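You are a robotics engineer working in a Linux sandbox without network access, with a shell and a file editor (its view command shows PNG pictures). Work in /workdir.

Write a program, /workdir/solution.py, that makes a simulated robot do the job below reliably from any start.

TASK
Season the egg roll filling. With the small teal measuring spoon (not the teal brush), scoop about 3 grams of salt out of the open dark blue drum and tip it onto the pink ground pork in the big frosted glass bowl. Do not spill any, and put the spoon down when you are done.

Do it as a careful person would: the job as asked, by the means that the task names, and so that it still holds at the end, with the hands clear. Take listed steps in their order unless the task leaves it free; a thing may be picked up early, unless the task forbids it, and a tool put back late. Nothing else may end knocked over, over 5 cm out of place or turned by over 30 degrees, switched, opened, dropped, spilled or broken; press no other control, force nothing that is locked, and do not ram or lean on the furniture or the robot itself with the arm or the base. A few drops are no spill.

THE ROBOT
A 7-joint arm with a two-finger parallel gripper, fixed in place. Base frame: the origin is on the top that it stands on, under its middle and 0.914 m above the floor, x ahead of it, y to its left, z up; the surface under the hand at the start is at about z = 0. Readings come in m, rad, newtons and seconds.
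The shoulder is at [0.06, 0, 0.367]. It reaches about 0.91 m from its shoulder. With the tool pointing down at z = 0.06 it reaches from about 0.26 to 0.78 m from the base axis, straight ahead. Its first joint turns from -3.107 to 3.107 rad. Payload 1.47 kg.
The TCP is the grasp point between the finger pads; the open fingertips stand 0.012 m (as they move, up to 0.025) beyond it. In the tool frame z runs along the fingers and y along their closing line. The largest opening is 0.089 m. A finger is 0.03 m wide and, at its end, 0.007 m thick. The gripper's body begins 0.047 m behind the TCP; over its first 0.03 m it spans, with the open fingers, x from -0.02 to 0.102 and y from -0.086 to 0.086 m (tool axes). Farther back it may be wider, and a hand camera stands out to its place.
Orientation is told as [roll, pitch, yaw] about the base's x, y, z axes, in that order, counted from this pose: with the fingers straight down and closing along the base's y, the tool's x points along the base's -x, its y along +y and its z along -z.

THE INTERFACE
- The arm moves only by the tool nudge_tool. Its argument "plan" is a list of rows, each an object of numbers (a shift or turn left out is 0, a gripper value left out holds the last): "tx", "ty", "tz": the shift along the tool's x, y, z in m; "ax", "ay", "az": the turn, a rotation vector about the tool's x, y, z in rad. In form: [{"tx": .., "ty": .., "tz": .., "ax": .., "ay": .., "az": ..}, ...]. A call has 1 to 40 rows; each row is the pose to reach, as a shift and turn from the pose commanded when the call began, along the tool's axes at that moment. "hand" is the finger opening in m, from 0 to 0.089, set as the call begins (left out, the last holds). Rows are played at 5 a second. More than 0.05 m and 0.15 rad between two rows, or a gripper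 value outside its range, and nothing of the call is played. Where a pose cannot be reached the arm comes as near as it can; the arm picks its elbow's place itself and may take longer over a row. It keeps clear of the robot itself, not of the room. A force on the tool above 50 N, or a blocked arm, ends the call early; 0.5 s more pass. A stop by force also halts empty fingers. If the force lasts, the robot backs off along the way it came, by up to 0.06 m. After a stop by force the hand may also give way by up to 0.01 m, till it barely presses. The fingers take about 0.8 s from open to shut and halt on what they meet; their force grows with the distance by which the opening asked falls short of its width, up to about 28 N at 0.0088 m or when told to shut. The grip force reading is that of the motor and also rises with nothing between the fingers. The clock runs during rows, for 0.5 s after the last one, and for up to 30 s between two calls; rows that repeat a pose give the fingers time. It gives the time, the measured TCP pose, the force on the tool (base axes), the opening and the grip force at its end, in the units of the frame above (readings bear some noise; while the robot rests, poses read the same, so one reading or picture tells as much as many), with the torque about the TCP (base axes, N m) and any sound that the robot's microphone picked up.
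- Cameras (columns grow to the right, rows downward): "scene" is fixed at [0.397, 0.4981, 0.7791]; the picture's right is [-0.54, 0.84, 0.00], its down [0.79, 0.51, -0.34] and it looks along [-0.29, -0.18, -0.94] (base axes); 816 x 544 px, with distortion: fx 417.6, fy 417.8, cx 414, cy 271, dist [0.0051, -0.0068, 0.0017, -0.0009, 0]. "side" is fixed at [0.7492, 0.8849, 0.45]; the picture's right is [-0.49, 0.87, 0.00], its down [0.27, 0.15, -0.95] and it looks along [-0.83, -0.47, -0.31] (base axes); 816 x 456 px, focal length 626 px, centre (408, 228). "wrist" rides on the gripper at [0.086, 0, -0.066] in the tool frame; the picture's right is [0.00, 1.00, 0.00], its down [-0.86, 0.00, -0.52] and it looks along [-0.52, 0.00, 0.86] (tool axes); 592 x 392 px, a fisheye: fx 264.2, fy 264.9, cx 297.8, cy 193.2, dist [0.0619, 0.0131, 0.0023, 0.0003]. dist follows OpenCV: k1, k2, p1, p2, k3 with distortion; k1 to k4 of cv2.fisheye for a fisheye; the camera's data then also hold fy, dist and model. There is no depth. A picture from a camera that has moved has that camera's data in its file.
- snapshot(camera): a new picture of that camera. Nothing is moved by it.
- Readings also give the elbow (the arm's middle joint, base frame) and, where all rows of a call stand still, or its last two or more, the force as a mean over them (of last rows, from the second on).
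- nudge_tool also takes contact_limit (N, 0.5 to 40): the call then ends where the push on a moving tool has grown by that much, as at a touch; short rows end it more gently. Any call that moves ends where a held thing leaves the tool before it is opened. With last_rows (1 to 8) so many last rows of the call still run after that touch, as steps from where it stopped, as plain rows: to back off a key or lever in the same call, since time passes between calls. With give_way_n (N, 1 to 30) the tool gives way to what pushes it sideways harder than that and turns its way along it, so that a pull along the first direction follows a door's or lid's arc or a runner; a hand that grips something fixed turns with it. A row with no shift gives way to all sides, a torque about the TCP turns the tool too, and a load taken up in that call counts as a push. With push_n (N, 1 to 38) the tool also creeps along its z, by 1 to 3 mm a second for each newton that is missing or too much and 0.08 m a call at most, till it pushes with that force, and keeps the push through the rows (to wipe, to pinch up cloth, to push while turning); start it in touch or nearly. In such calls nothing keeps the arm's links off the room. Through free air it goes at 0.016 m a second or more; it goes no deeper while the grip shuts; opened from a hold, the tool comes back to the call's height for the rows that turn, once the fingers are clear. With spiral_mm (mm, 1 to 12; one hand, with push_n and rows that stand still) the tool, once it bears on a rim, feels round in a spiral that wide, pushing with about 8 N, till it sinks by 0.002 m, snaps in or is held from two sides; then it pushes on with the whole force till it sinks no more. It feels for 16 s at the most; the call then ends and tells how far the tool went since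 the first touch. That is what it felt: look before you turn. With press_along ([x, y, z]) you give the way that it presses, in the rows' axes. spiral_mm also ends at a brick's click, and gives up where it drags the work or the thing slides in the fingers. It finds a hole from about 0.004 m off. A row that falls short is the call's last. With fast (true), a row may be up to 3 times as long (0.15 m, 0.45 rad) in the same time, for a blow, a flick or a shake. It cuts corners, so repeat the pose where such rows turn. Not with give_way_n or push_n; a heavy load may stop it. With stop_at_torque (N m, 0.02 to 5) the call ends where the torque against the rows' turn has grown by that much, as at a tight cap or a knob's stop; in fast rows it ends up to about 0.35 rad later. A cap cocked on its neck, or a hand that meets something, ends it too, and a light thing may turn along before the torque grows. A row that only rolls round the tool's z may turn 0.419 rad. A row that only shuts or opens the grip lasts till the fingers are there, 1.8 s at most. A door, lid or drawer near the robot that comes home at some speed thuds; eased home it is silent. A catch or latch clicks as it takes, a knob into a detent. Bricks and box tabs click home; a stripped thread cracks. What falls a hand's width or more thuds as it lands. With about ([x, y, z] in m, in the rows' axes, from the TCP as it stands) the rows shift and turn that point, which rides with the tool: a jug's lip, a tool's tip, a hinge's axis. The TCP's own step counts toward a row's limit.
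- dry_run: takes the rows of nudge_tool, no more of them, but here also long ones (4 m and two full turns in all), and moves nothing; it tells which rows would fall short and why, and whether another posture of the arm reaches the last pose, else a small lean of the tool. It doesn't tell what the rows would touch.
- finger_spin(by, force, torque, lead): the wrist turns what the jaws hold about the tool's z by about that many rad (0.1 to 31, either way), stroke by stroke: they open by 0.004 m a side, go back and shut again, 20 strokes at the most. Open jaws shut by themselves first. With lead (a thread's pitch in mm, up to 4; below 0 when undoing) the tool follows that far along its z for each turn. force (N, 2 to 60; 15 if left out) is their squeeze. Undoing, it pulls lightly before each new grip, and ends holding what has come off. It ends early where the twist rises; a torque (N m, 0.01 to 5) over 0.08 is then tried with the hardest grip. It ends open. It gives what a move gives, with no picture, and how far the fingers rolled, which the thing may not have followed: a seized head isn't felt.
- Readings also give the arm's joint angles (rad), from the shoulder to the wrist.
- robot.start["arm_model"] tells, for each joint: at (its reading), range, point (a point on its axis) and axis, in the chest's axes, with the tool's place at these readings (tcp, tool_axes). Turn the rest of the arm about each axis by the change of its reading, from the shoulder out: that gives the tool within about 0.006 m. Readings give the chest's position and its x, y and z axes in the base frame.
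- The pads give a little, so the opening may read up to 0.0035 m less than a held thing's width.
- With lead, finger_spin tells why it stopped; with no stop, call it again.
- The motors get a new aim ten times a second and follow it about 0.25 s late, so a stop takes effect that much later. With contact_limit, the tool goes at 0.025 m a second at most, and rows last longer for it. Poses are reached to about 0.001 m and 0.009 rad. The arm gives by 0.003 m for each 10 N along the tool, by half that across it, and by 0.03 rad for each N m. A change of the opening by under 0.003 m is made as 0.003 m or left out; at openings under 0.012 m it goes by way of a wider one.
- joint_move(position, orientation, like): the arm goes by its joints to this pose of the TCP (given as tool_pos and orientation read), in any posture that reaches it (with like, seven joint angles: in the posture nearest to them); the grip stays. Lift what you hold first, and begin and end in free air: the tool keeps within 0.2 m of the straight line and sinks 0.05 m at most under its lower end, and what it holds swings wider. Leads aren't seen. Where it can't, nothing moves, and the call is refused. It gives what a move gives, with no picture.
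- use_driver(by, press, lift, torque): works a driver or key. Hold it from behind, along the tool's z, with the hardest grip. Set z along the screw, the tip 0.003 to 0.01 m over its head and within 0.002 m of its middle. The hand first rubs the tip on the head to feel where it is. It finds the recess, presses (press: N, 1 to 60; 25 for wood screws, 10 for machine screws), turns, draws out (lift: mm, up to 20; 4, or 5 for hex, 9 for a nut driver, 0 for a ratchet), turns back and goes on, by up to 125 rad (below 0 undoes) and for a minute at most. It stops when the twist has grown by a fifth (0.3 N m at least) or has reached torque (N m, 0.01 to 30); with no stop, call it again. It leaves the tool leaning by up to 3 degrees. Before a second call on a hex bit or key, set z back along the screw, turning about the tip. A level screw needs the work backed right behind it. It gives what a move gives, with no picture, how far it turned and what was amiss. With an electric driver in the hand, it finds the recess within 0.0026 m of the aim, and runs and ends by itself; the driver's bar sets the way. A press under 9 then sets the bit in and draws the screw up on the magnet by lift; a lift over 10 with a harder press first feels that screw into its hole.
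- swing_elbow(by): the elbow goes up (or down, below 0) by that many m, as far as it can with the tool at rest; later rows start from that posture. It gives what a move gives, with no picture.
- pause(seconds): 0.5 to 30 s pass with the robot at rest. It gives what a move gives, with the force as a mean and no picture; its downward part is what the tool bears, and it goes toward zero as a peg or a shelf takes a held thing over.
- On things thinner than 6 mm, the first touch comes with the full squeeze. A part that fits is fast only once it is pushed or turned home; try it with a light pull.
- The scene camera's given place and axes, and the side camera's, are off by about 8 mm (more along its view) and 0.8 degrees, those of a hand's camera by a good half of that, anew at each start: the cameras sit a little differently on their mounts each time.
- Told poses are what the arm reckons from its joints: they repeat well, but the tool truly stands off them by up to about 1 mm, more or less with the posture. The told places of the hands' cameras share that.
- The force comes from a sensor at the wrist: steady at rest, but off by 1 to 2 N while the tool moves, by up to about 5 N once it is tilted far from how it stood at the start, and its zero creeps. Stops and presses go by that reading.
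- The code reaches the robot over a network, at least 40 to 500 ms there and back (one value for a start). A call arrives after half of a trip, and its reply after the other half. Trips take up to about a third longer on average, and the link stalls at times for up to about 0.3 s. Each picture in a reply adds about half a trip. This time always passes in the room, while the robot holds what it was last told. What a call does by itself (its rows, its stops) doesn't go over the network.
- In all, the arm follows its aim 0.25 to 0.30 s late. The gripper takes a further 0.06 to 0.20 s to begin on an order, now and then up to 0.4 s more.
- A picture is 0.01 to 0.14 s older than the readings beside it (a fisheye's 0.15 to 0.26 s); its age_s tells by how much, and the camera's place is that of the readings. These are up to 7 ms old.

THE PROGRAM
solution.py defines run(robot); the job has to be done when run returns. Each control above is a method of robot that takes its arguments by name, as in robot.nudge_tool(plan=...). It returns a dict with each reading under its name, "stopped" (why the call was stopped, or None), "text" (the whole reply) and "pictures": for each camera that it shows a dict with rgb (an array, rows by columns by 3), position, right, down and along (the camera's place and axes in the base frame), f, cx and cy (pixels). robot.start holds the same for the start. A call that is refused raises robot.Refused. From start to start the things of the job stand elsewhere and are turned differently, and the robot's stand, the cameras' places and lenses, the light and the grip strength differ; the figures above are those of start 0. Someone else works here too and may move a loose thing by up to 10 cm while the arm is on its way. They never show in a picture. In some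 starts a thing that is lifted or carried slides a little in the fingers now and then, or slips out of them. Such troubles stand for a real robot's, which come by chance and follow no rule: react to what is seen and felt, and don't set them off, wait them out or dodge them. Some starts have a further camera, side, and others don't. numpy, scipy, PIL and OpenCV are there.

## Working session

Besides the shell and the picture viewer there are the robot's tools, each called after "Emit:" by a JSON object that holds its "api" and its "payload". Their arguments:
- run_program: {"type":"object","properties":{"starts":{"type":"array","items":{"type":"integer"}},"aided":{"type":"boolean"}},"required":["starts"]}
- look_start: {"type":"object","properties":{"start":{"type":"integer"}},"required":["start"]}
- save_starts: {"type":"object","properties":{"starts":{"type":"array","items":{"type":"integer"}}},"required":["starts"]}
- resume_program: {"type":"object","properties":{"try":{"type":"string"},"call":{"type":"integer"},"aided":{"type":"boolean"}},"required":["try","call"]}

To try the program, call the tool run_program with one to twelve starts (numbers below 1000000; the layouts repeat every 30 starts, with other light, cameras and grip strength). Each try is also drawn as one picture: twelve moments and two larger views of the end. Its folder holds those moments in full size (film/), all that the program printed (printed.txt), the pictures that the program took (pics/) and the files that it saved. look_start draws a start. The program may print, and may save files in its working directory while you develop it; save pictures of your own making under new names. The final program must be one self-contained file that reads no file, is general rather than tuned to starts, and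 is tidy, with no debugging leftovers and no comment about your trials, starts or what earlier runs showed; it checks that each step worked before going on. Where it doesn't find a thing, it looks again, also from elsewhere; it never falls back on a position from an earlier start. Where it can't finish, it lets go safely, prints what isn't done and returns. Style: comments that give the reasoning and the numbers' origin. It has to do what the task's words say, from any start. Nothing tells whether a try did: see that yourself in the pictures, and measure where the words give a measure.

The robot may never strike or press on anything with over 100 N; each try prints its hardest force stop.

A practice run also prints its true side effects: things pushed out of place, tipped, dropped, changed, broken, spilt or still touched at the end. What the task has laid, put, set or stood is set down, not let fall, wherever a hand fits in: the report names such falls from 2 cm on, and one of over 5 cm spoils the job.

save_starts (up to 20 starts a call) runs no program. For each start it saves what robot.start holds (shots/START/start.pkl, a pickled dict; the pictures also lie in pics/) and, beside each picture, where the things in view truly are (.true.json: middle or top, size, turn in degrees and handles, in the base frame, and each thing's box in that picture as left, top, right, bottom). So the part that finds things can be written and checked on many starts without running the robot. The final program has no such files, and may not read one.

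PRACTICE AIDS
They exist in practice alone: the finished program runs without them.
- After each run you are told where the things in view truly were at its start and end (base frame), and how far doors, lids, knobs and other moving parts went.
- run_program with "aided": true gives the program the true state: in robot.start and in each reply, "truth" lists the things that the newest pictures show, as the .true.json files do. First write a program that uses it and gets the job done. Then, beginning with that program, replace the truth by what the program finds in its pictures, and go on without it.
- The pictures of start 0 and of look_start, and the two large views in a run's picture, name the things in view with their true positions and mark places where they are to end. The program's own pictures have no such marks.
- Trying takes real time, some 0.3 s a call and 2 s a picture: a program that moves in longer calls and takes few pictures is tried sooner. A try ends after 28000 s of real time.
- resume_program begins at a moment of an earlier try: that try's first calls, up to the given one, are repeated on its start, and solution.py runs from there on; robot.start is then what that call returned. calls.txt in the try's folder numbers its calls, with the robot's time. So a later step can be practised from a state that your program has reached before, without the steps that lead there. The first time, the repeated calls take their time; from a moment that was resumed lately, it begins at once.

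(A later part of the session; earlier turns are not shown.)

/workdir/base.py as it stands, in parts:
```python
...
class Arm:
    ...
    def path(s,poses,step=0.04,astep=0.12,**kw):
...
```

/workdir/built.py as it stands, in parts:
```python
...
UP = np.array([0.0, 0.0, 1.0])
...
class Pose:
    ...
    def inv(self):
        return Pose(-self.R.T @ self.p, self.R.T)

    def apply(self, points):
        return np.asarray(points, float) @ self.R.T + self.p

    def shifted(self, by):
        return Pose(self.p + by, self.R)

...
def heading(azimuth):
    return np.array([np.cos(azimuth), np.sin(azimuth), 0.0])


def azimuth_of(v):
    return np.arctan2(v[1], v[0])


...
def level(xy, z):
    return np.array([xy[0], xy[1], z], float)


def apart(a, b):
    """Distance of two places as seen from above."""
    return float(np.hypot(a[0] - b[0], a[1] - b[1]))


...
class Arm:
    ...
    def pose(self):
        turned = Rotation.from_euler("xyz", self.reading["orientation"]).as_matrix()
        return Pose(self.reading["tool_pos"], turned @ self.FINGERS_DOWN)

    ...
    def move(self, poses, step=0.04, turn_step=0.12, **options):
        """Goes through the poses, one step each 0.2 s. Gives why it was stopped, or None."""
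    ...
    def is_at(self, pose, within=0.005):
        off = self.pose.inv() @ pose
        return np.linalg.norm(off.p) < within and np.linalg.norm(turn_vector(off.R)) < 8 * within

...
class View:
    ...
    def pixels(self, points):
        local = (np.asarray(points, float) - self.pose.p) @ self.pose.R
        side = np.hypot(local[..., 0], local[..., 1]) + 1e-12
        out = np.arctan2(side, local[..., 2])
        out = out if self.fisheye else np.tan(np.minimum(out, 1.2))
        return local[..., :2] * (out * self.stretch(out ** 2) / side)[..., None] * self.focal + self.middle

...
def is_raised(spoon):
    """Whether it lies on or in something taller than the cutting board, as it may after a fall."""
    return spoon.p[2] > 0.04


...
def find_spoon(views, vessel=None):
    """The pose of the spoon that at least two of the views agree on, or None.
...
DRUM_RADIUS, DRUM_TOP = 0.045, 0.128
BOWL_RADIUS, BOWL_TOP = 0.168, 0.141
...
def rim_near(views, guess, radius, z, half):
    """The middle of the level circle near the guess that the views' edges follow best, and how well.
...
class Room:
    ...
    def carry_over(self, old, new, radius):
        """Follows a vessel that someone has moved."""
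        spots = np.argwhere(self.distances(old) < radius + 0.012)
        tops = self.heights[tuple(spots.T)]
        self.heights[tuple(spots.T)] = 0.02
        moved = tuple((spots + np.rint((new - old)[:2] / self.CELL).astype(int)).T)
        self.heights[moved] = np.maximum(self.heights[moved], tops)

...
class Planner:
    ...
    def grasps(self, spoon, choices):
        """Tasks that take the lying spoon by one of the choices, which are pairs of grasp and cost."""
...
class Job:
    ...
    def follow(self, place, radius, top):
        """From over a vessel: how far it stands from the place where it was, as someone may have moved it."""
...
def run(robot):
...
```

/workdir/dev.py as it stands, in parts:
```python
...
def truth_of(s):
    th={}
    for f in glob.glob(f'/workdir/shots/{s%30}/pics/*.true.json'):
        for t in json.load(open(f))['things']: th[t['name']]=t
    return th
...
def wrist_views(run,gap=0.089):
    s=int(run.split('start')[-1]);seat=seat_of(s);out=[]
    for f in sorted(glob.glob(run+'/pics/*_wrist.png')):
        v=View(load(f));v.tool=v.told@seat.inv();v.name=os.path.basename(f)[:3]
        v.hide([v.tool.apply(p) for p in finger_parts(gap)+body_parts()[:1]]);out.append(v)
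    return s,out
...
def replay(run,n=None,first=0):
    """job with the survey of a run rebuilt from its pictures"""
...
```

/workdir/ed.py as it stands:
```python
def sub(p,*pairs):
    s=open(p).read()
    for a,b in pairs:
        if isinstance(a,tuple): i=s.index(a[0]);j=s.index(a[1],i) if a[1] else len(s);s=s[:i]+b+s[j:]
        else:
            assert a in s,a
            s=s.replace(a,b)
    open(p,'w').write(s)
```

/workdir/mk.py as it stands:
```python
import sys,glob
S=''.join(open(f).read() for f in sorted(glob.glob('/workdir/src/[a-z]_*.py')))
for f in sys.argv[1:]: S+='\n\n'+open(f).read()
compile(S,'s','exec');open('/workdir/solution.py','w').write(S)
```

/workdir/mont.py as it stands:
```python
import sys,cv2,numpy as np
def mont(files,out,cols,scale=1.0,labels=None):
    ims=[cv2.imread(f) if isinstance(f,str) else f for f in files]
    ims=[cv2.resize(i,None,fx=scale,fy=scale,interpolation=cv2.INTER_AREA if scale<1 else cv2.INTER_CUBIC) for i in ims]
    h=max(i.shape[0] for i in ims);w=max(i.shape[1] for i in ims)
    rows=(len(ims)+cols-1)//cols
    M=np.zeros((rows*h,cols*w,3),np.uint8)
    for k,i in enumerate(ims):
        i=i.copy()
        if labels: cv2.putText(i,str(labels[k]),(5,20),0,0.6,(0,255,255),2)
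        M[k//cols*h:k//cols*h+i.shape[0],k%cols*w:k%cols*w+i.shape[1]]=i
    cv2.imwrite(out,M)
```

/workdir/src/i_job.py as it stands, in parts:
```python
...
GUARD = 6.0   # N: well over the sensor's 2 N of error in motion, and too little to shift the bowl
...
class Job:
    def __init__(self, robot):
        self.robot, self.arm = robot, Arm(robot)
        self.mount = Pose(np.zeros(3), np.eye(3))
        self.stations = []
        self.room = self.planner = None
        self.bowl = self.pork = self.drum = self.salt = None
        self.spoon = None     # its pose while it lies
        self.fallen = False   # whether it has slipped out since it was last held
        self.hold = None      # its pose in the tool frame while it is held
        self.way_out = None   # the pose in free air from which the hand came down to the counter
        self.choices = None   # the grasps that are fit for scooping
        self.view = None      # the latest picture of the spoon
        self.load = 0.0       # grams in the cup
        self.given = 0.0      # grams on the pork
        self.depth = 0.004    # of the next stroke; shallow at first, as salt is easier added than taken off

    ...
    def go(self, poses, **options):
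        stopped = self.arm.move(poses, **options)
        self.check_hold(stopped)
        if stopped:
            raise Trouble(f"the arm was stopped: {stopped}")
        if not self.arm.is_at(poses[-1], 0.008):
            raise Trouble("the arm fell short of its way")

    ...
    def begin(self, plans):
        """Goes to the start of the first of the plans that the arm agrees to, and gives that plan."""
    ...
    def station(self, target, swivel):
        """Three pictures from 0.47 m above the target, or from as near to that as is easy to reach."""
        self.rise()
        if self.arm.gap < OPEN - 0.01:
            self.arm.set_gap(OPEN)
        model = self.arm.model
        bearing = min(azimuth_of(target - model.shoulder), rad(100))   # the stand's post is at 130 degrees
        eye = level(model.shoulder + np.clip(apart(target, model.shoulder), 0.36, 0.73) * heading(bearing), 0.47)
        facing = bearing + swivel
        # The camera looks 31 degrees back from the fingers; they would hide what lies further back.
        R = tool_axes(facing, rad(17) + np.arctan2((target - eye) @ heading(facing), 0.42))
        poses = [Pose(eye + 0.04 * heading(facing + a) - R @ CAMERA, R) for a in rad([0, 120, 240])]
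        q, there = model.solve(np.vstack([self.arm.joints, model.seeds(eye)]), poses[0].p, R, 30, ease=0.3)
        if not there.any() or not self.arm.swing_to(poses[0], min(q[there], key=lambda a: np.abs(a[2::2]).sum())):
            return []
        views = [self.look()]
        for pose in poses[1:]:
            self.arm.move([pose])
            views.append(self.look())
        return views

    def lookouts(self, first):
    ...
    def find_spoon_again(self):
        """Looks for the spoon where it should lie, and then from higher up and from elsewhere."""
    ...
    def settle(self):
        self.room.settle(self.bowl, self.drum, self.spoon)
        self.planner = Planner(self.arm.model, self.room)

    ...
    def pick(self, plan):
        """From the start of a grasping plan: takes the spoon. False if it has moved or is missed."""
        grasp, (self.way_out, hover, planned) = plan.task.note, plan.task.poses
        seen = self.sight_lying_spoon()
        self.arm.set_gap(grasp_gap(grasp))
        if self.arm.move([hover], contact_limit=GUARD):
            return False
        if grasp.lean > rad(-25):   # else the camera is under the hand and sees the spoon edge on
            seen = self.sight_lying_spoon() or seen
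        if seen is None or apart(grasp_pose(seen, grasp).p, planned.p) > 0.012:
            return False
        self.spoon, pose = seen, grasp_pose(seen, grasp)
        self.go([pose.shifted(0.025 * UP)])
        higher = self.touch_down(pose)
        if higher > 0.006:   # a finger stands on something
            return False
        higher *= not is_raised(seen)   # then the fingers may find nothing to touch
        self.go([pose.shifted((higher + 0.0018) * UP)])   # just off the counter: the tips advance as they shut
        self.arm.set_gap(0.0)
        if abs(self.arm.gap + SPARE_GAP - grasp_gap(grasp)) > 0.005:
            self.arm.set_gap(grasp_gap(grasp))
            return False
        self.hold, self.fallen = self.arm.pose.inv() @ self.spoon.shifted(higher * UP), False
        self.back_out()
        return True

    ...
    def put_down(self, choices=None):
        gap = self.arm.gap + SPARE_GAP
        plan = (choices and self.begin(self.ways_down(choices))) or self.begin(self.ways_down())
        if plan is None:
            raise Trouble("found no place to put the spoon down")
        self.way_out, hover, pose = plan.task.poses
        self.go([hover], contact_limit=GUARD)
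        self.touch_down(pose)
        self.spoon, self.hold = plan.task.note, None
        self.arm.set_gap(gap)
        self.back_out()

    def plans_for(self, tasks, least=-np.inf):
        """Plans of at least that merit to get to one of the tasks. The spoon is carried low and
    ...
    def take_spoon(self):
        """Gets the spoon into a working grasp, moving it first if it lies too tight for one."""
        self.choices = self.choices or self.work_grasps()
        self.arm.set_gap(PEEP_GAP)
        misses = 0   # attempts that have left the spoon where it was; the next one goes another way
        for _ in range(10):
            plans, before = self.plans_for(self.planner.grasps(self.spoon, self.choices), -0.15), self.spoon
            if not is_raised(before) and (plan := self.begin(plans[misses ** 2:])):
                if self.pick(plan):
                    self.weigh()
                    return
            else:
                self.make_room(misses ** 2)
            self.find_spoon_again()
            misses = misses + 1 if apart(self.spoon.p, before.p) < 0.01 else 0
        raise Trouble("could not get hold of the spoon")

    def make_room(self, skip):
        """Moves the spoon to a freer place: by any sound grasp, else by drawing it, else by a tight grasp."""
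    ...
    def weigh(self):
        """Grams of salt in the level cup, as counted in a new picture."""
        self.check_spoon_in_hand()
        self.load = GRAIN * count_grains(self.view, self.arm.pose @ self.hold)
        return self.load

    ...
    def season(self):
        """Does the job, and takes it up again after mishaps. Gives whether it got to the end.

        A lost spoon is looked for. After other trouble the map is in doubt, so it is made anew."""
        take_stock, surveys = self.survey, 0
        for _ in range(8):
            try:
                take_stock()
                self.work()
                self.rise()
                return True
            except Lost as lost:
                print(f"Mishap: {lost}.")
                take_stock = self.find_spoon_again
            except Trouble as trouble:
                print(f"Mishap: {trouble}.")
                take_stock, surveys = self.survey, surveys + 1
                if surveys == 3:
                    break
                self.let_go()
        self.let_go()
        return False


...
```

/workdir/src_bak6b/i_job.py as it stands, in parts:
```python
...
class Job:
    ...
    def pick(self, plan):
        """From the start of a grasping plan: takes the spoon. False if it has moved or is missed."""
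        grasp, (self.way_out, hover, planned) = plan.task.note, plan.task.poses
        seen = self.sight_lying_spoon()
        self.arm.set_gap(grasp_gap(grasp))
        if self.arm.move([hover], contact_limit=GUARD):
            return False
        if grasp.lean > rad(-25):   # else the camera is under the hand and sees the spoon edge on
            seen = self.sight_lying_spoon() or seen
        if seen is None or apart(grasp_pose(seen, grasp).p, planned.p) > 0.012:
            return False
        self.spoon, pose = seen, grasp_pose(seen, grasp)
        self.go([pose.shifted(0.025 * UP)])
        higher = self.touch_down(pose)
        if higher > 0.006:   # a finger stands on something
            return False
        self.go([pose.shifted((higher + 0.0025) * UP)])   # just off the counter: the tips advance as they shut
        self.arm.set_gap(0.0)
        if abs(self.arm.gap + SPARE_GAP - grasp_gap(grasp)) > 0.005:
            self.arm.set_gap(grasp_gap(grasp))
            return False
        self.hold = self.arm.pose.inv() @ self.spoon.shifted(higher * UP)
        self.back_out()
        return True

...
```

```bash
cd /workdir; python - <<'E'
import glob,re
for f in sorted(glob.glob('runs/0[234]*/printed.txt')):
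    t=open(f).read()
    if 'slipped' not in t and not re.search(r'check\w* \d',t): continue
    out=[];g=None
    for m in re.finditer(r'begin \S+ \w+ \[([^\]]*)\]|pick True|slipped|check\w* (\d+)',t):
        if m.group(1) is not None:
            v=m.group(1).replace(' ','').split(',')
            if len(v)==4: g=f"{v[0]}/{v[2]}"
        elif m.group(0)=='pick True': out.append(f'P({g})');g=None
        elif m.group(0)=='slipped': out.append(f'X({g})');g=None
        else: out.append(m.group(2))
    print(f[5:-12],' '.join(out))
E
python cups.py 041_start120 041_start125 041_start134 041_start129
```

```text
022_start90 P(None) P(None) 0
022_start91 P(None) P(None) 0
022_start92 P(None) P(None) 0
022_start93 X(None) X(None) P(None) P(None) 0 0 X(None) X(None) X(None) X(None) X(None) P(None) 0 0 0 0 P(None) 0 0 0
022_start94 P(None) P(None) 0 P(None)
022_start95 P(None) P(None) 0
022_start96 P(None) X(None) X(None) P(None) X(None) X(None) P(None) 0 0 0 P(None) 0 0
022_start97 P(None) X(None) X(None) P(None) 0 0 0 0 0 X(None) X(None) X(None) X(None) X(None) P(None) 0 0
025_start100 P(0.0/0.0) X(0.08/0.79) P(0.08/0.79) 11
025_start101 P(0.08/0.79) 9 5
025_start102 P(0.05/-0.61) X(0.08/0.79) X(0.05/0.0) P(0.05/0.0) X(0.08/0.79) P(0.08/0.79) 23
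032_start102 P(0.05/0.0) P(0.08/0.79) 5 5 8 9
032_start96 P(0.05/0.0) P(0.08/0.79) 9 6
033_start103 P(0.03/-0.61) P(0.08/0.79) 4
033_start105 P(0.08/0.79) 9 6
033_start110 P(0.07/0.35) P(0.08/0.79) 5
037_start105 P(0.08/0.79) 7 8
038_start119 P(0.0/0.0) P(0.05/0.0) P(0.08/0.79) 4 5 4 5 9 13
039_start116 P(0.03/-0.35) X(0.08/0.79) X(0.08/0.66) P(0.07/0.0) P(0.08/0.79)
039_start120 P(0.0/0.0) P(0.08/0.79) 9 9 17 X(None)
039_start122 P(0.05/-0.35) P(0.08/0.79) 6 9 5 4
039_start124 P(0.05/0.0) X(0.08/0.79) P(0.08/0.93)
039_start127 P(0.05/-0.35) P(0.08/0.79) 4 7
041_start120 P(0.0/0.0) X(0.09/0.79) P(0.09/0.79) 10 9
```

View /workdir/v/a.png

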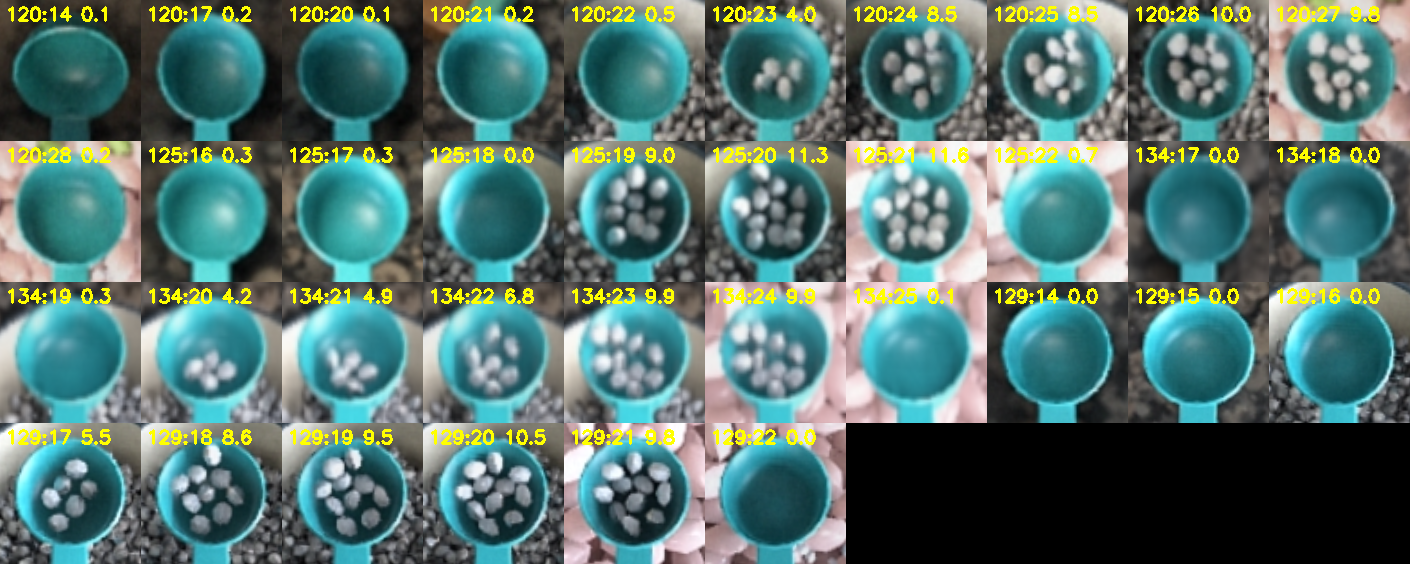

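```bash
cd /workdir; cat > t4.py <<'E'
from dev import *
from multiprocessing import Pool
def one(run):
    s,V=wrist_views(run);V=V[1:13];t=truth_of(s)['teal measuring spoon']['centre'];o=[]
    for k in range(0,12,3):
        r=find_spoon(V[k:k+3]);o.append(None if r is None else round(1000*apart(r.apply([-.0495,0,0]),t)))
    return run[5:],o,open(run+'/printed.txt').read().count('False')
with Pool(2) as p:
    for r in p.imap(one,sorted(glob.glob('runs/03[3789]*')+glob.glob('runs/041*'))): print(*r,end=' | ',flush=True)
E
timeout 570 python t4.py
```

```text
033_start103 [5, 6, 7, 3] 0 | 033_start104 [4, 2, 1, None] 0 | 033_start105 [None, 10, None, 10] 0 | 033_start106 [1, 3, 2, None] 0 | 033_start107 [7, 7, 5, 8] 0 | 033_start108 [6, 3, 7, 4] 24 | 033_start109 [5, 5, None, 8] 0 | 033_start110 [None, 4, 3, None] 0 | 037_start105 [9, 10, None, None] 0 | 037_start108 [6, 4, 7, 4] 0 | 037_start113 [8, 7, None, 15] 0 | 037_start117 [5, 5, None, None] 0 | 037_start119 [None, 2, 7, 1] 0 | 038_start119 [None, 3, 6, 1] 0 | 039_start111 [8, 7, 6, None] 0 | 039_start112 [5, 4, 5, 3] 0 | 039_start114 [4, 5, 2, 3] 0 | 039_start115 [11, 11, 12, 12] 0 | 039_start116 [None, 1, 2, 0] 0 | 039_start118 [8, 9, 9, None] 0 | 039_start120 [9, 3, 6, 7] 0 | 039_start121 [8, None, 8, 8] 0 | 039_start122 [1, 2, 1, 2] 0 | 039_start123 [1, 5, 2, 3] 0 | 039_start124 [0, 0, 2, None] 0 | 039_start127 [3, 3, 3, None] 0 | 041_start120 [8, 3, 6, 7] 0 | 041_start125 [4, 7, 6, 6] 0 | 041_start129 [6, 2, 4, 5] 0 | 041_start134 [None, 10, 6, 6] 0 | 
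```

```bash
cd /workdir; cat > /tmp/e.py <<'E'
import sys;sys.path.insert(0,'/workdir')
from ed import sub
sub('src/i_job.py',
('''        if self.arm.move([hover], contact_limit=GUARD):
            return False
''','''        self.go([hover], contact_limit=GUARD)
'''),
('''        misses = 0   # attempts that have left the spoon where it was; the next one goes another way
        for _ in range(10):
            plans, before = self.plans_for(self.planner.grasps(self.spoon, self.choices), -0.15), self.spoon
            if not is_raised(before) and (plan := self.begin(plans[misses ** 2:])):
                if self.pick(plan):
                    self.weigh()
                    return
            else:
                self.make_room(misses ** 2)
            self.find_spoon_again()
            misses = misses + 1 if apart(self.spoon.p, before.p) < 0.01 else 0
''','''        for _ in range(10):
            skip = sum(apart(self.spoon.p, place) < 0.01 for place in self.misses) ** 2   # go another way next
            self.misses.append(self.spoon.p)
            tasks = [] if is_raised(self.spoon) else self.planner.grasps(self.spoon, self.choices)
            if plan := self.begin(self.plans_for(tasks, -0.15)[skip:]):
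                if self.pick(plan):
                    self.weigh()
                    return
            else:
                self.make_room(skip)
            self.find_spoon_again()
'''),
('''        self.hold, self.fallen = self.arm.pose.inv() @ self.spoon.shifted(higher * UP), False
''','''        self.hold = self.arm.pose.inv() @ self.spoon.shifted(higher * UP)
        self.fallen, self.misses = False, []
'''),
('''        self.hold = None      # its''','''        self.misses = []      # where it lay at the attempts to take it since then
        self.hold = None      # its'''),
('''            self.arm.move([pose])
            views.append''','''            self.arm.move([pose])
            if not self.arm.is_at(pose, 0.03):
                return []
            views.append'''),
('''        for _ in range(8):
            try:''','''        for _ in range(16):
            try:'''),
('if surveys == 3:','if surveys == 4:'),
)
E
python /tmp/e.py; cat > x.py <<'E'
_sv=Job.survey
def sv(s):
    _sv(s)
    if hasattr(s,'inj'): return
    s.inj=1;r=s.room;k=int(abs(s.robot.start['tool_pos'][0])*1e4)%2
    d=0.09*heading(azimuth_of(s.drum-s.bowl)+(0.6 if k else -1.2));r.carry_over(s.drum,s.drum+d,DRUM_RADIUS);s.drum=s.drum+d
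    d=0.08*heading(azimuth_of(s.bowl)+(0.3 if k else -0.9));r.carry_over(s.bowl,s.bowl+d,BOWL_RADIUS);s.bowl=s.bowl+d;s.pork=s.pork+d
    s.spoon=s.spoon.shifted(np.array([-0.03,-0.05,0]))
    print('INJ',k,s.drum.round(3),s.bowl.round(3),s.spoon.p.round(3));s.settle()
Job.survey=sv
E
python mk.py tr.py x.py
```

```text
(no output)
```

Emit:
{"api": "run_program", "payload": {"starts": [129,114]}}

```text
start 129: the program ran to its end; ended at 437 s after 210 calls; force stops 0; side effects: none; picture: runs/042_start129/film.png
truly, at the start (base frame, m): teal measuring spoon middle [0.072, 0.42, 0.003], turned -136.0 degrees; salt drum middle [0.26, 0.46, 0.064], turned 0.0 degrees; frosted glass bowl middle [0.02, 0.676, 0.078], turned 0.0 degrees; egg roll middle [0.327, 0.27, 0.018], turned 93.0 degrees; egg roll middle [0.372, 0.27, 0.018], turned 96.0 degrees; egg roll middle [0.282, 0.27, 0.018], turned 90.0 degrees; steel tray middle [0.33, 0.27, 0.009], turned 0.0 degrees; egg roll middle [0.237, 0.27, 0.018], turned 87.0 degrees; egg middle [0.502, 0.527, 0.025], turned -11.0 degrees; egg middle [0.561, 0.529, 0.025], turned -43.0 degrees; white plate middle [0.535, 0.568, 0.012], turned 0.0 degrees; egg roll wrapper middle [0.043, 0.255, 0.004], its own corners [[-0.04, 0.158, 0.004], [0.137, 0.17, 0.004], [0.126, 0.348, 0.004], [-0.052, 0.336, 0.004]], 100% lying open; egg roll wrapper middle [0.041, 0.26, 0.005], its own corners [[-0.057, 0.177, 0.003], [0.12, 0.161, 0.005], [0.136, 0.339, 0.005], [-0.041, 0.355, 0.004]], 100% lying open; egg roll wrapper middle [0.044, 0.259, 0.002], its own corners [[-0.043, 0.165, 0.002], [0.135, 0.171, 0.001], [0.13, 0.349, 0.002], [-0.048, 0.343, 0.002]], 100% lying open; egg roll wrapper middle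 [0.041, 0.257, 0.001], its own corners [[-0.051, 0.168, 0.001], [0.128, 0.164, 0.001], [0.132, 0.343, 0.001], [-0.047, 0.346, 0.001]], 100% lying open
truly, at the end (base frame, m): teal measuring spoon middle [0.039, 0.457, 0.003], turned -31.0 degrees; salt drum middle [0.26, 0.46, 0.064], turned 0.0 degrees; frosted glass bowl middle [0.02, 0.676, 0.078], turned 0.0 degrees; teal pastry brush middle [-0.112, 0.391, 0.062], turned 109.0 degrees; brush cup middle [-0.105, 0.375, 0.038], turned 0.0 degrees; cornstarch lid middle [-0.245, 0.247, 0.148], turned 0.0 degrees; egg roll wrapper middle [0.041, 0.26, 0.005], its own corners [[-0.057, 0.177, 0.003], [0.12, 0.161, 0.005], [0.136, 0.339, 0.005], [-0.041, 0.355, 0.004]], 100% lying open; egg roll wrapper middle [0.043, 0.255, 0.004], its own corners [[-0.04, 0.158, 0.004], [0.137, 0.17, 0.004], [0.126, 0.348, 0.004], [-0.052, 0.336, 0.004]], 100% lying open; egg roll wrapper middle [0.044, 0.259, 0.002], its own corners [[-0.043, 0.165, 0.002], [0.135, 0.171, 0.001], [0.13, 0.349, 0.002], [-0.048, 0.343, 0.002]], 100% lying open
67 surve ; INJ 1 [0.352 0.448 0.   ] [0.003 0.753 0.   ] [0.08  0.405 0.015]
91 begin ; 91 begin ; 102 begin 0.36 sw [0.1,0.43]; 103 slide ; 109 find_ [0.106, 0.456]; 124 begin -0.07 sw [0.08,0.0,0.66,0.0]; 140 touch -5; 145 pick True; 155 begin 0.37 tr [6.02,0.96]; 156 follo 111; 164 begin 0.40 tr [6.02,0.96]; 166 follo 46; 173 begin 0.34 tr [6.02,0.96]; 174 follo 19; Mishap: found no way to scoop.
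182 begin 0.20 tr [0.39,0.61]; [186 nudge_tool z0.097 stopped in row 3: the force on the tool changed by ] 186 put_down!; 258 surve ; 276 begin ; 283 begin 0.43 sw [0.05,0.0,0.0,0.0]; 305 pick True; 313 begin 0.80 tr [0.33,0.64]; 327 put_d ; 333 find_ [0.33, 0.637]; 341 begin 0.38 sw [0.09,0.0,0.79,0.0]; 363 pick True; 370 begin 0.38 tr [2.62,0.96]; stroke 0.0040 3.04; 390 begin 0.32 tr ; bowl [0.066 0.626 0.18 ] 3.24; 410 turn_ True; 414 begin -0.07 tr [-0.0,0.48]; 429 put_d ; 435 find_ [-0.001, 0.483]; About 3.0 g of salt are on the pork, and the spoon is put down.

start 114: the program ran to its end; ended at 531 s after 245 calls; force stops 0; side effects: none; picture: runs/042_start114/film.png
truly, at the start (base frame, m): teal measuring spoon middle [0.263, 0.307, 0.003], turned -51.0 degrees; salt drum middle [0.474, 0.177, 0.064], turned -45.0 degrees; frosted glass bowl middle [0.457, 0.499, 0.078], turned -45.0 degrees; cornstarch lid middle [-0.034, 0.383, 0.148], turned -45.0 degrees; teal pastry brush middle [0.162, 0.391, 0.062], turned 64.0 degrees; brush cup middle [0.155, 0.375, 0.038], turned -45.0 degrees; cornstarch canister middle [-0.034, 0.383, 0.076], turned -45.0 degrees; oyster sauce cap middle [-0.16, 0.513, 0.29], turned 67.0 degrees; big fluted bowl middle [0.116, 0.607, 0.054], turned -45.0 degrees; carrot piece middle [0.281, 0.563, 0.02], turned 55.0 degrees; carrot piece middle [0.31, 0.573, 0.023], turned -25.0 degrees; oyster sauce bottle middle [-0.16, 0.513, 0.147], turned 67.0 degrees; egg roll wrapper middle [0.177, 0.19, 0.005], its own corners [[0.049, 0.201, 0.003], [0.163, 0.065, 0.005], [0.301, 0.179, 0.005], [0.186, 0.315, 0.004]], 100% lying open; egg roll wrapper middle [0.174, 0.19, 0.003], its own corners [[0.046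, 0.197, 0.002], [0.165, 0.064, 0.002], [0.298, 0.183, 0.003], [0.179, 0.316, 0.002]], 100% lying open; egg roll wrapper middle [0.175, 0.185, 0.004], its own corners [[0.048, 0.176, 0.004], [0.182, 0.059, 0.004], [0.3, 0.193, 0.004], [0.165, 0.31, 0.004]], 100% lying open; egg roll wrapper middle [0.179, 0.187, 0.002], its own corners [[0.051, 0.182, 0.002], [0.181, 0.061, 0.001], [0.303, 0.191, 0.002], [0.173, 0.312, 0.002]], 100% lying open
truly, at the end (base frame, m): teal measuring spoon middle [0.469, 0.282, 0.003], turned -10.0 degrees; salt drum middle [0.475, 0.178, 0.064], turned -45.0 degrees; frosted glass bowl middle [0.457, 0.499, 0.078], turned -46.0 degrees
67 surve ; INJ 1 [0.527 0.107 0.   ] [0.488 0.571 0.   ] [0.201 0.297 0.015]
91 begin ; 91 begin ; 99 begin 0.36 sw [0.22,0.32]; 113 touch -6; 116 slide ; 125 find_ [0.231, 0.345]; 135 begin 0.29 sw [0.09,0.0,0.79,0.0]; 145 pick False; 154 find_ [0.23, 0.346]; 160 begin 0.00 sw [0.09,0.0,1.05,0.0]; 176 touch -2; 182 pick True; 199 begin 0.39 sw [4.71,0.96]; 200 check 4; 200 follo 90; 208 begin 0.38 tr [5.24,0.96]; [218 nudge_tool z0.161 stopped in row 38: the force on the tool changed b ] Mishap: the arm was stopped: stopped in row 38: the force on the tool changed by as much as was asked; the commanded pose now lies on the row's line, as far along as the tool got.
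222 begin 0.32 tr ; 237 turn_ True; 250 begin -0.47 tr [0.71,0.21]; [255 nudge_tool z0.068 stopped in row 3: the force on the tool changed by ] 255 put_down!; 324 surve ; 342 begin ; 350 begin 0.43 sw [0.05,3.14,0.0,0.0]; 372 pick True; 390 begin 0.58 sw [0.6,0.16]; 403 put_d ; 409 find_ [0.599, 0.161]; 419 begin 0.38 sw [0.09,0.0,0.79,0.0]; 440 pick True; 449 begin 0.37 tr [1.83,0.96]; stroke 0.0040 2.54; stroke 0.0042 3.08; 482 begin 0.32 tr ; bowl [0.454 0.431 0.179] 3.48; 500 turn_ True; 508 begin -0.11 tr [0.42,0.29]; 517 touch -2; 522 put_d ; 527 find_ [0.418, 0.291]; [530 nudge_tool z0.386 None arm can: row 7 (row 7: the arm is stretched; short by 0.025 m and 0.0 rad)
joint] About 3.1 g of salt are on the pork, and the spoon is put down.
```

```bash
cd /workdir
cat > t4.py <<'E'
from dev import *
run='runs/042_start129'
job=replay(run,4);V=wrist_views(run,0.016)[1]
ims=[];L=[]
for v in V[13:24]:
    if 0.24<v.told.p[2]<0.4 and apart(v.told.p,job.drum)<0.2:
        v.pose=v.told@job.mount;im=v.rgb[...,::-1].copy()
        p,f=rim_near([v],job.drum,DRUM_RADIUS,DRUM_TOP,0.11)
        for c,col in ((p,(0,0,255)),(job.drum,(0,255,0))):
            cv2.polylines(im,[v.pixels([level(c,DRUM_TOP)+DRUM_RADIUS*heading(a) for a in np.arange(0,6.3,.2)]).astype(np.int32)],True,col)
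        ims.append(im);L.append(f"{v.name} {f:.2f} {apart(p,job.drum)*1000:.0f}")
mont(ims,'v/a.png',3,0.8,L)
E
python t4.py
```

```text
(no output)
```

View /workdir/v/a.png

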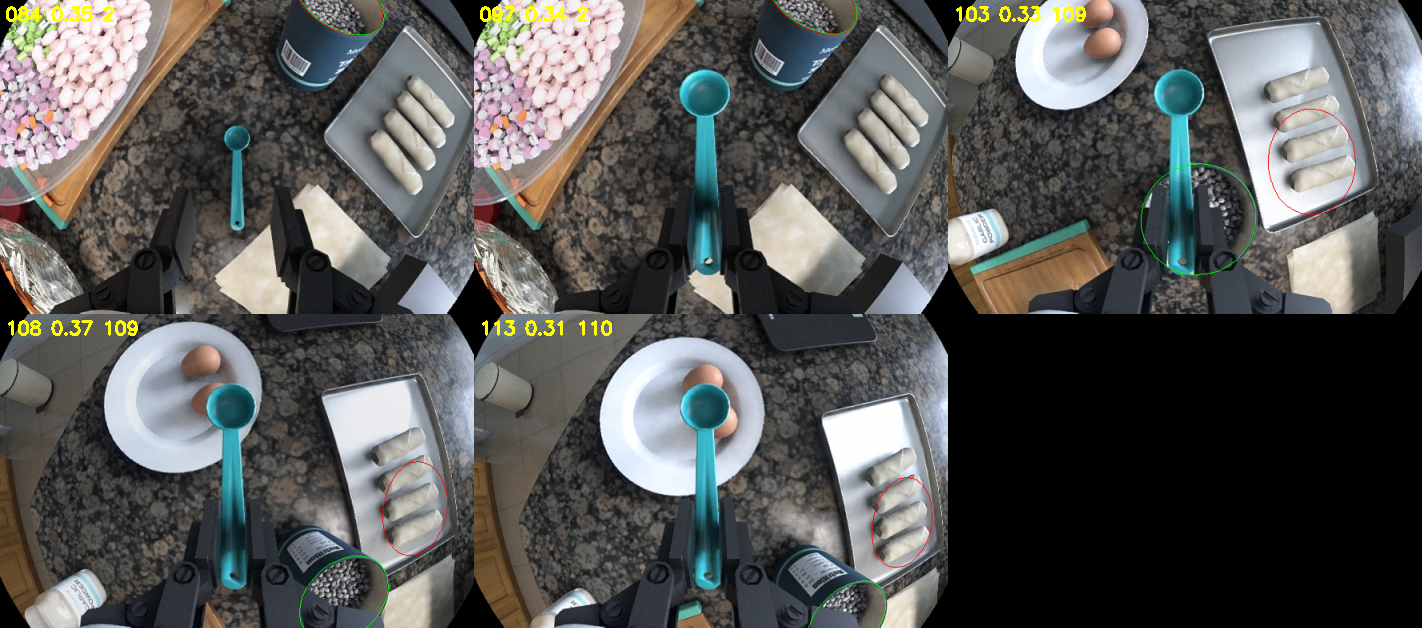

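```bash
cd /workdir && wc -l src/*.py && cat src/a_head.py src/b_geom.py src/c_arm.py
```

```text
   14 src/a_head.py
   85 src/b_geom.py
  158 src/c_arm.py
  149 src/d_cam.py
   45 src/e_hand.py
  162 src/f_spoon.py
  194 src/g_room.py
  238 src/h_plan.py
  577 src/i_job.py
 1622 total
from collections import namedtuple
from contextlib import suppress
from functools import cache
from itertools import islice, product

import cv2
import numpy as np
from scipy import ndimage
from scipy.optimize import least_squares
from scipy.signal import fftconvolve
from scipy.spatial.transform import Rotation

rad = np.radians
UP = np.array([0.0, 0.0, 1.0])


class Trouble(Exception):
    """A step of the job failed in a way that trying again has not mended."""


# ------------------------------------------------------------------ geometry

class Pose:
    """A place p and axes R (as columns); a @ b is b given in the frame of a."""

    def __init__(self, p, R):
        self.p, self.R = np.asarray(p, float), np.asarray(R, float)

    def __matmul__(self, other):
        return Pose(self.p + self.R @ other.p, self.R @ other.R)

    def inv(self):
        return Pose(-self.R.T @ self.p, self.R.T)

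    def apply(self, points):
        return np.asarray(points, float) @ self.R.T + self.p

    def shifted(self, by):
        return Pose(self.p + by, self.R)

    def at_height(self, z):
        return Pose([self.p[0], self.p[1], z], self.R)


def turn(vector):
    return Rotation.from_rotvec(vector).as_matrix()


def turn_vector(R):
    return Rotation.from_matrix(R).as_rotvec()


def heading(azimuth):
    return np.array([np.cos(azimuth), np.sin(azimuth), 0.0])


def azimuth_of(v):
    return np.arctan2(v[1], v[0])


def wrap(angle):
    return (angle + np.pi) % (2 * np.pi) - np.pi


def level(xy, z):
    return np.array([xy[0], xy[1], z], float)


def apart(a, b):
    """Distance of two places as seen from above."""
    return float(np.hypot(a[0] - b[0], a[1] - b[1]))


def spoon_axes(azimuth, dip=0.0, roll=0.0):
    """x runs from the handle to the cup and dips below level; z is the way the cup opens."""
    return turn(UP * azimuth) @ turn([0, dip, 0]) @ turn([roll, 0, 0])


def tool_axes(azimuth, lean=0.0, roll=0.0):
    """Fingers down with the camera towards the azimuth; a lean points the fingers that way."""
    return turn(UP * azimuth) @ turn([roll, 0, 0]) @ turn([0, -lean, 0]) @ np.diag([1.0, -1, -1])


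def fill_in(poses, step, turn_step):
    """The poses after the first, with as many between them as the two step sizes ask for."""
    dense = []
    for a, b in zip(poses, poses[1:]):
        swing = turn_vector(a.R.T @ b.R)
        n = max(1, int(np.ceil(max(np.linalg.norm(b.p - a.p) / step, np.linalg.norm(swing) / turn_step))))
        shares = np.arange(1, n + 1)[:, None] / n
        dense += map(Pose, a.p + shares * (b.p - a.p), a.R @ turn(shares * swing))
    return dense


def plane_grid(centre, half, cell, z):
    """Points of a level square about the centre, indexed [x, y]."""
    steps = np.arange(-round(half / cell), round(half / cell) + 1) * cell
    x, y = np.meshgrid(centre[0] + steps, centre[1] + steps, indexing="ij")
    return np.stack([x, y, np.full_like(x, z)], -1)


# ------------------------------------------------------------------ the arm

TRAVEL = 0.41   # m: the bottle is 0.30 tall, and a move by the joints may sink by 0.05


class Kinematics:
    """The arm's own model, worked on many postures (rows of q) at once."""

    SPARE = 0.10   # rad kept from each joint's stop, as the arm picks its elbow a little otherwise
    STRAIGHT = 0.40   # rad: the elbow's reading at the arm's full stretch

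    def __init__(self, start):
        model = start["arm_model"]
        chest = Pose(start["chest position"], np.array(start["chest axes"]).T)
        self.q0 = np.array(model["at"])
        self.low, self.high = np.array(model["range"]).T
        self.points = chest.apply(model["point"])
        axes = np.array(model["axis"]) @ chest.R.T
        self.axes = axes / np.linalg.norm(axes, axis=1, keepdims=True)
        self.tool = chest @ Pose(model["tcp"], np.array(model["tool_axes"]).T)
        self.cross = np.array([np.cross(np.eye(3), a) for a in self.axes])
        self.shoulder = self.points[1]

    def forward(self, q):
        """Tool places, tool axes, and each joint's point and axis."""
        R, t = np.tile(np.eye(3), (len(q), 1, 1)), np.zeros((len(q), 3))
        points, axes = [], []
        for i, K in enumerate(self.cross):
            points.append(R @ self.points[i] + t)
            axes.append(R @ self.axes[i])
            angle = (q[:, i] - self.q0[i])[:, None, None]
            R = R @ (np.eye(3) + np.sin(angle) * K + (1 - np.cos(angle)) * (K @ K))
            t = points[-1] - R @ self.points[i]
        return R @ self.tool.p + t, R @ self.tool.R, np.stack(points, 1), np.stack(axes, 1)

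    def solve(self, q, p, R, rounds, ease=0.0):
        """Damped least squares from q towards the poses (p, R): postures, and which got there.

        With ease, the spare joint is used to draw the arm to the middle of its ranges."""
        lever = 0.25   # m: makes a turn comparable with a shift
        middle, span = (self.high + self.low) / 2, (self.high - self.low) / 2
        for i in range(rounds + 1):
            at, axes_now, points, axes = self.forward(q)
            error = np.hstack([p - at, lever * turn_vector(R @ axes_now.transpose(0, 2, 1))])
            size = np.linalg.norm(error, axis=1, keepdims=True)
            if i == rounds or (not ease and size.max() < 0.001):
                return q, size[:, 0] < 0.002
            error *= np.minimum(1, 0.08 / (size + 1e-9))
            J = np.concatenate([np.cross(axes, at[:, None] - points), lever * axes], 2)
            inverse = J @ np.linalg.inv(J.transpose(0, 2, 1) @ J + 1e-4 * np.eye(6))
            pull = -ease * (i < rounds - 3) * ((q - middle) / span) ** 3 * [1, 1, 6, 1, 1, 1, 1]
            error -= np.einsum("nji,nj->ni", J, pull)
            change = np.clip(np.einsum("nji,ni->nj", inverse, error) + pull, -0.4, 0.4)
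            q = np.clip(q + change, self.low + self.SPARE, self.high - self.SPARE)

    def seeds(self, place):
        """Elbow-up postures facing the place, with the wrist wound in each of its ways."""
        facing = azimuth_of(place - self.shoulder)
        return np.array([[facing, 0.4, 0, 1.9, fore, 0.9, spin]
                         for fore in (-1.5, 0, 1.5) for spin in (-2.1, 0, 2.1)])

    def trace(self, q, paths):
        """Follows each path from its own posture. Gives the postures [step, path, joint] and how
        freely each path is done: the least distance to a stop in rad, or -1 where it can't be."""
        paths = [fill_in(path, 0.04, 0.2) for path in paths]
        track, good = [q], np.ones(len(q), bool)
        for step in range(max(map(len, paths))):
            going = np.flatnonzero(good & [step < len(path) for path in paths])
            if not len(going):
                break
            poses = [paths[i][step] for i in going]
            new, there = self.solve(q[going], np.array([a.p for a in poses]), np.array([a.R for a in poses]), 8)
            good[going] = there & (np.abs(new - q[going]).max(1) < 0.9)
            q = q.copy()
            q[going] = new
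            track.append(q)
        track = np.array(track)
        freedom = np.minimum(track - self.low, self.high - track)
        freedom[..., 3] = np.minimum(freedom[..., 3] + 0.15, track[..., 3] - self.STRAIGHT)
        return track, np.where(good, freedom[1:].min((0, 2), initial=9), -1.0)


class Arm:
    """Moves the tool through poses given in the base frame and keeps the latest readings."""

    FINGERS_DOWN = np.diag([-1.0, 1, -1])   # the tool's axes at orientation zero

    def __init__(self, robot):
        self.robot = robot
        self.reading = robot.start
        self.model = Kinematics(robot.start)

    @property
    def pose(self):
        turned = Rotation.from_euler("xyz", self.reading["orientation"]).as_matrix()
        return Pose(self.reading["tool_pos"], turned @ self.FINGERS_DOWN)

    @property
    def joints(self):
        return np.array(self.reading["joint angles"])

    @property
    def gap(self):
        return self.reading["finger_gap"]

    def rows(self, poses):
        back = self.pose.inv()
        steps = [back @ pose for pose in poses]
        return [dict(zip(("tx", "ty", "tz", "ax", "ay", "az"), map(float, [*s.p, *turn_vector(s.R)])))
                for s in steps]

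    def move(self, poses, step=0.04, turn_step=0.12, **options):
        """Goes through the poses, one step each 0.2 s. Gives why it was stopped, or None."""
        dense = fill_in([self.pose] + list(poses), step, turn_step)
        for first in range(0, len(dense), 40):
            try:
                self.reading = self.robot.nudge_tool(plan=self.rows(dense[first:first + 40]), **options)
            except self.robot.Refused as refusal:
                return str(refusal)
            if self.reading["stopped"]:
                return self.reading["stopped"]
        return None

    def is_at(self, pose, within=0.005):
        off = self.pose.inv() @ pose
        return np.linalg.norm(off.p) < within and np.linalg.norm(turn_vector(off.R)) < 8 * within

    def can_follow(self, poses):
        """The arm's own word on whether it gets through the poses from where it stands."""
        ways = (fill_in([self.pose] + list(poses), 0.04 * coarse, 0.13 * coarse) for coarse in (1, 2, 3, 5, 12))
        dense = next((way for way in ways if len(way) <= 40), None)
        if dense is None:
            return False
        try:
            answer = self.robot.dry_run(plan=self.rows(dense))
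        except self.robot.Refused:
            return False
        return not answer.get("would fall short")

    def swing_to(self, pose, posture, splits=2):
        """Goes by the joints, high over the counter. Gives whether it got there.

        A flip of the wrist swings the tool too wide for one move, so it is made in halves."""
        turned = Rotation.from_matrix(pose.R @ self.FINGERS_DOWN.T).as_euler("xyz")
        try:
            self.reading = self.robot.joint_move(position=pose.p.tolist(), orientation=turned.tolist(),
                                                 like=posture.tolist())
        except self.robot.Refused:
            halfway = (self.joints + posture) / 2
            (p,), (R,), _, _ = self.model.forward(halfway[None])
            between = Pose(p, R).at_height(max(p[2], TRAVEL + 0.05))
            return splits > 0 and self.swing_to(between, halfway, splits - 1) and self.swing_to(pose, posture, splits - 1)
        return self.is_at(pose, 0.01)

    def set_gap(self, gap):
        self.reading = self.robot.nudge_tool(plan=[{"tx": 0.0}] * 5, hand=gap)
```

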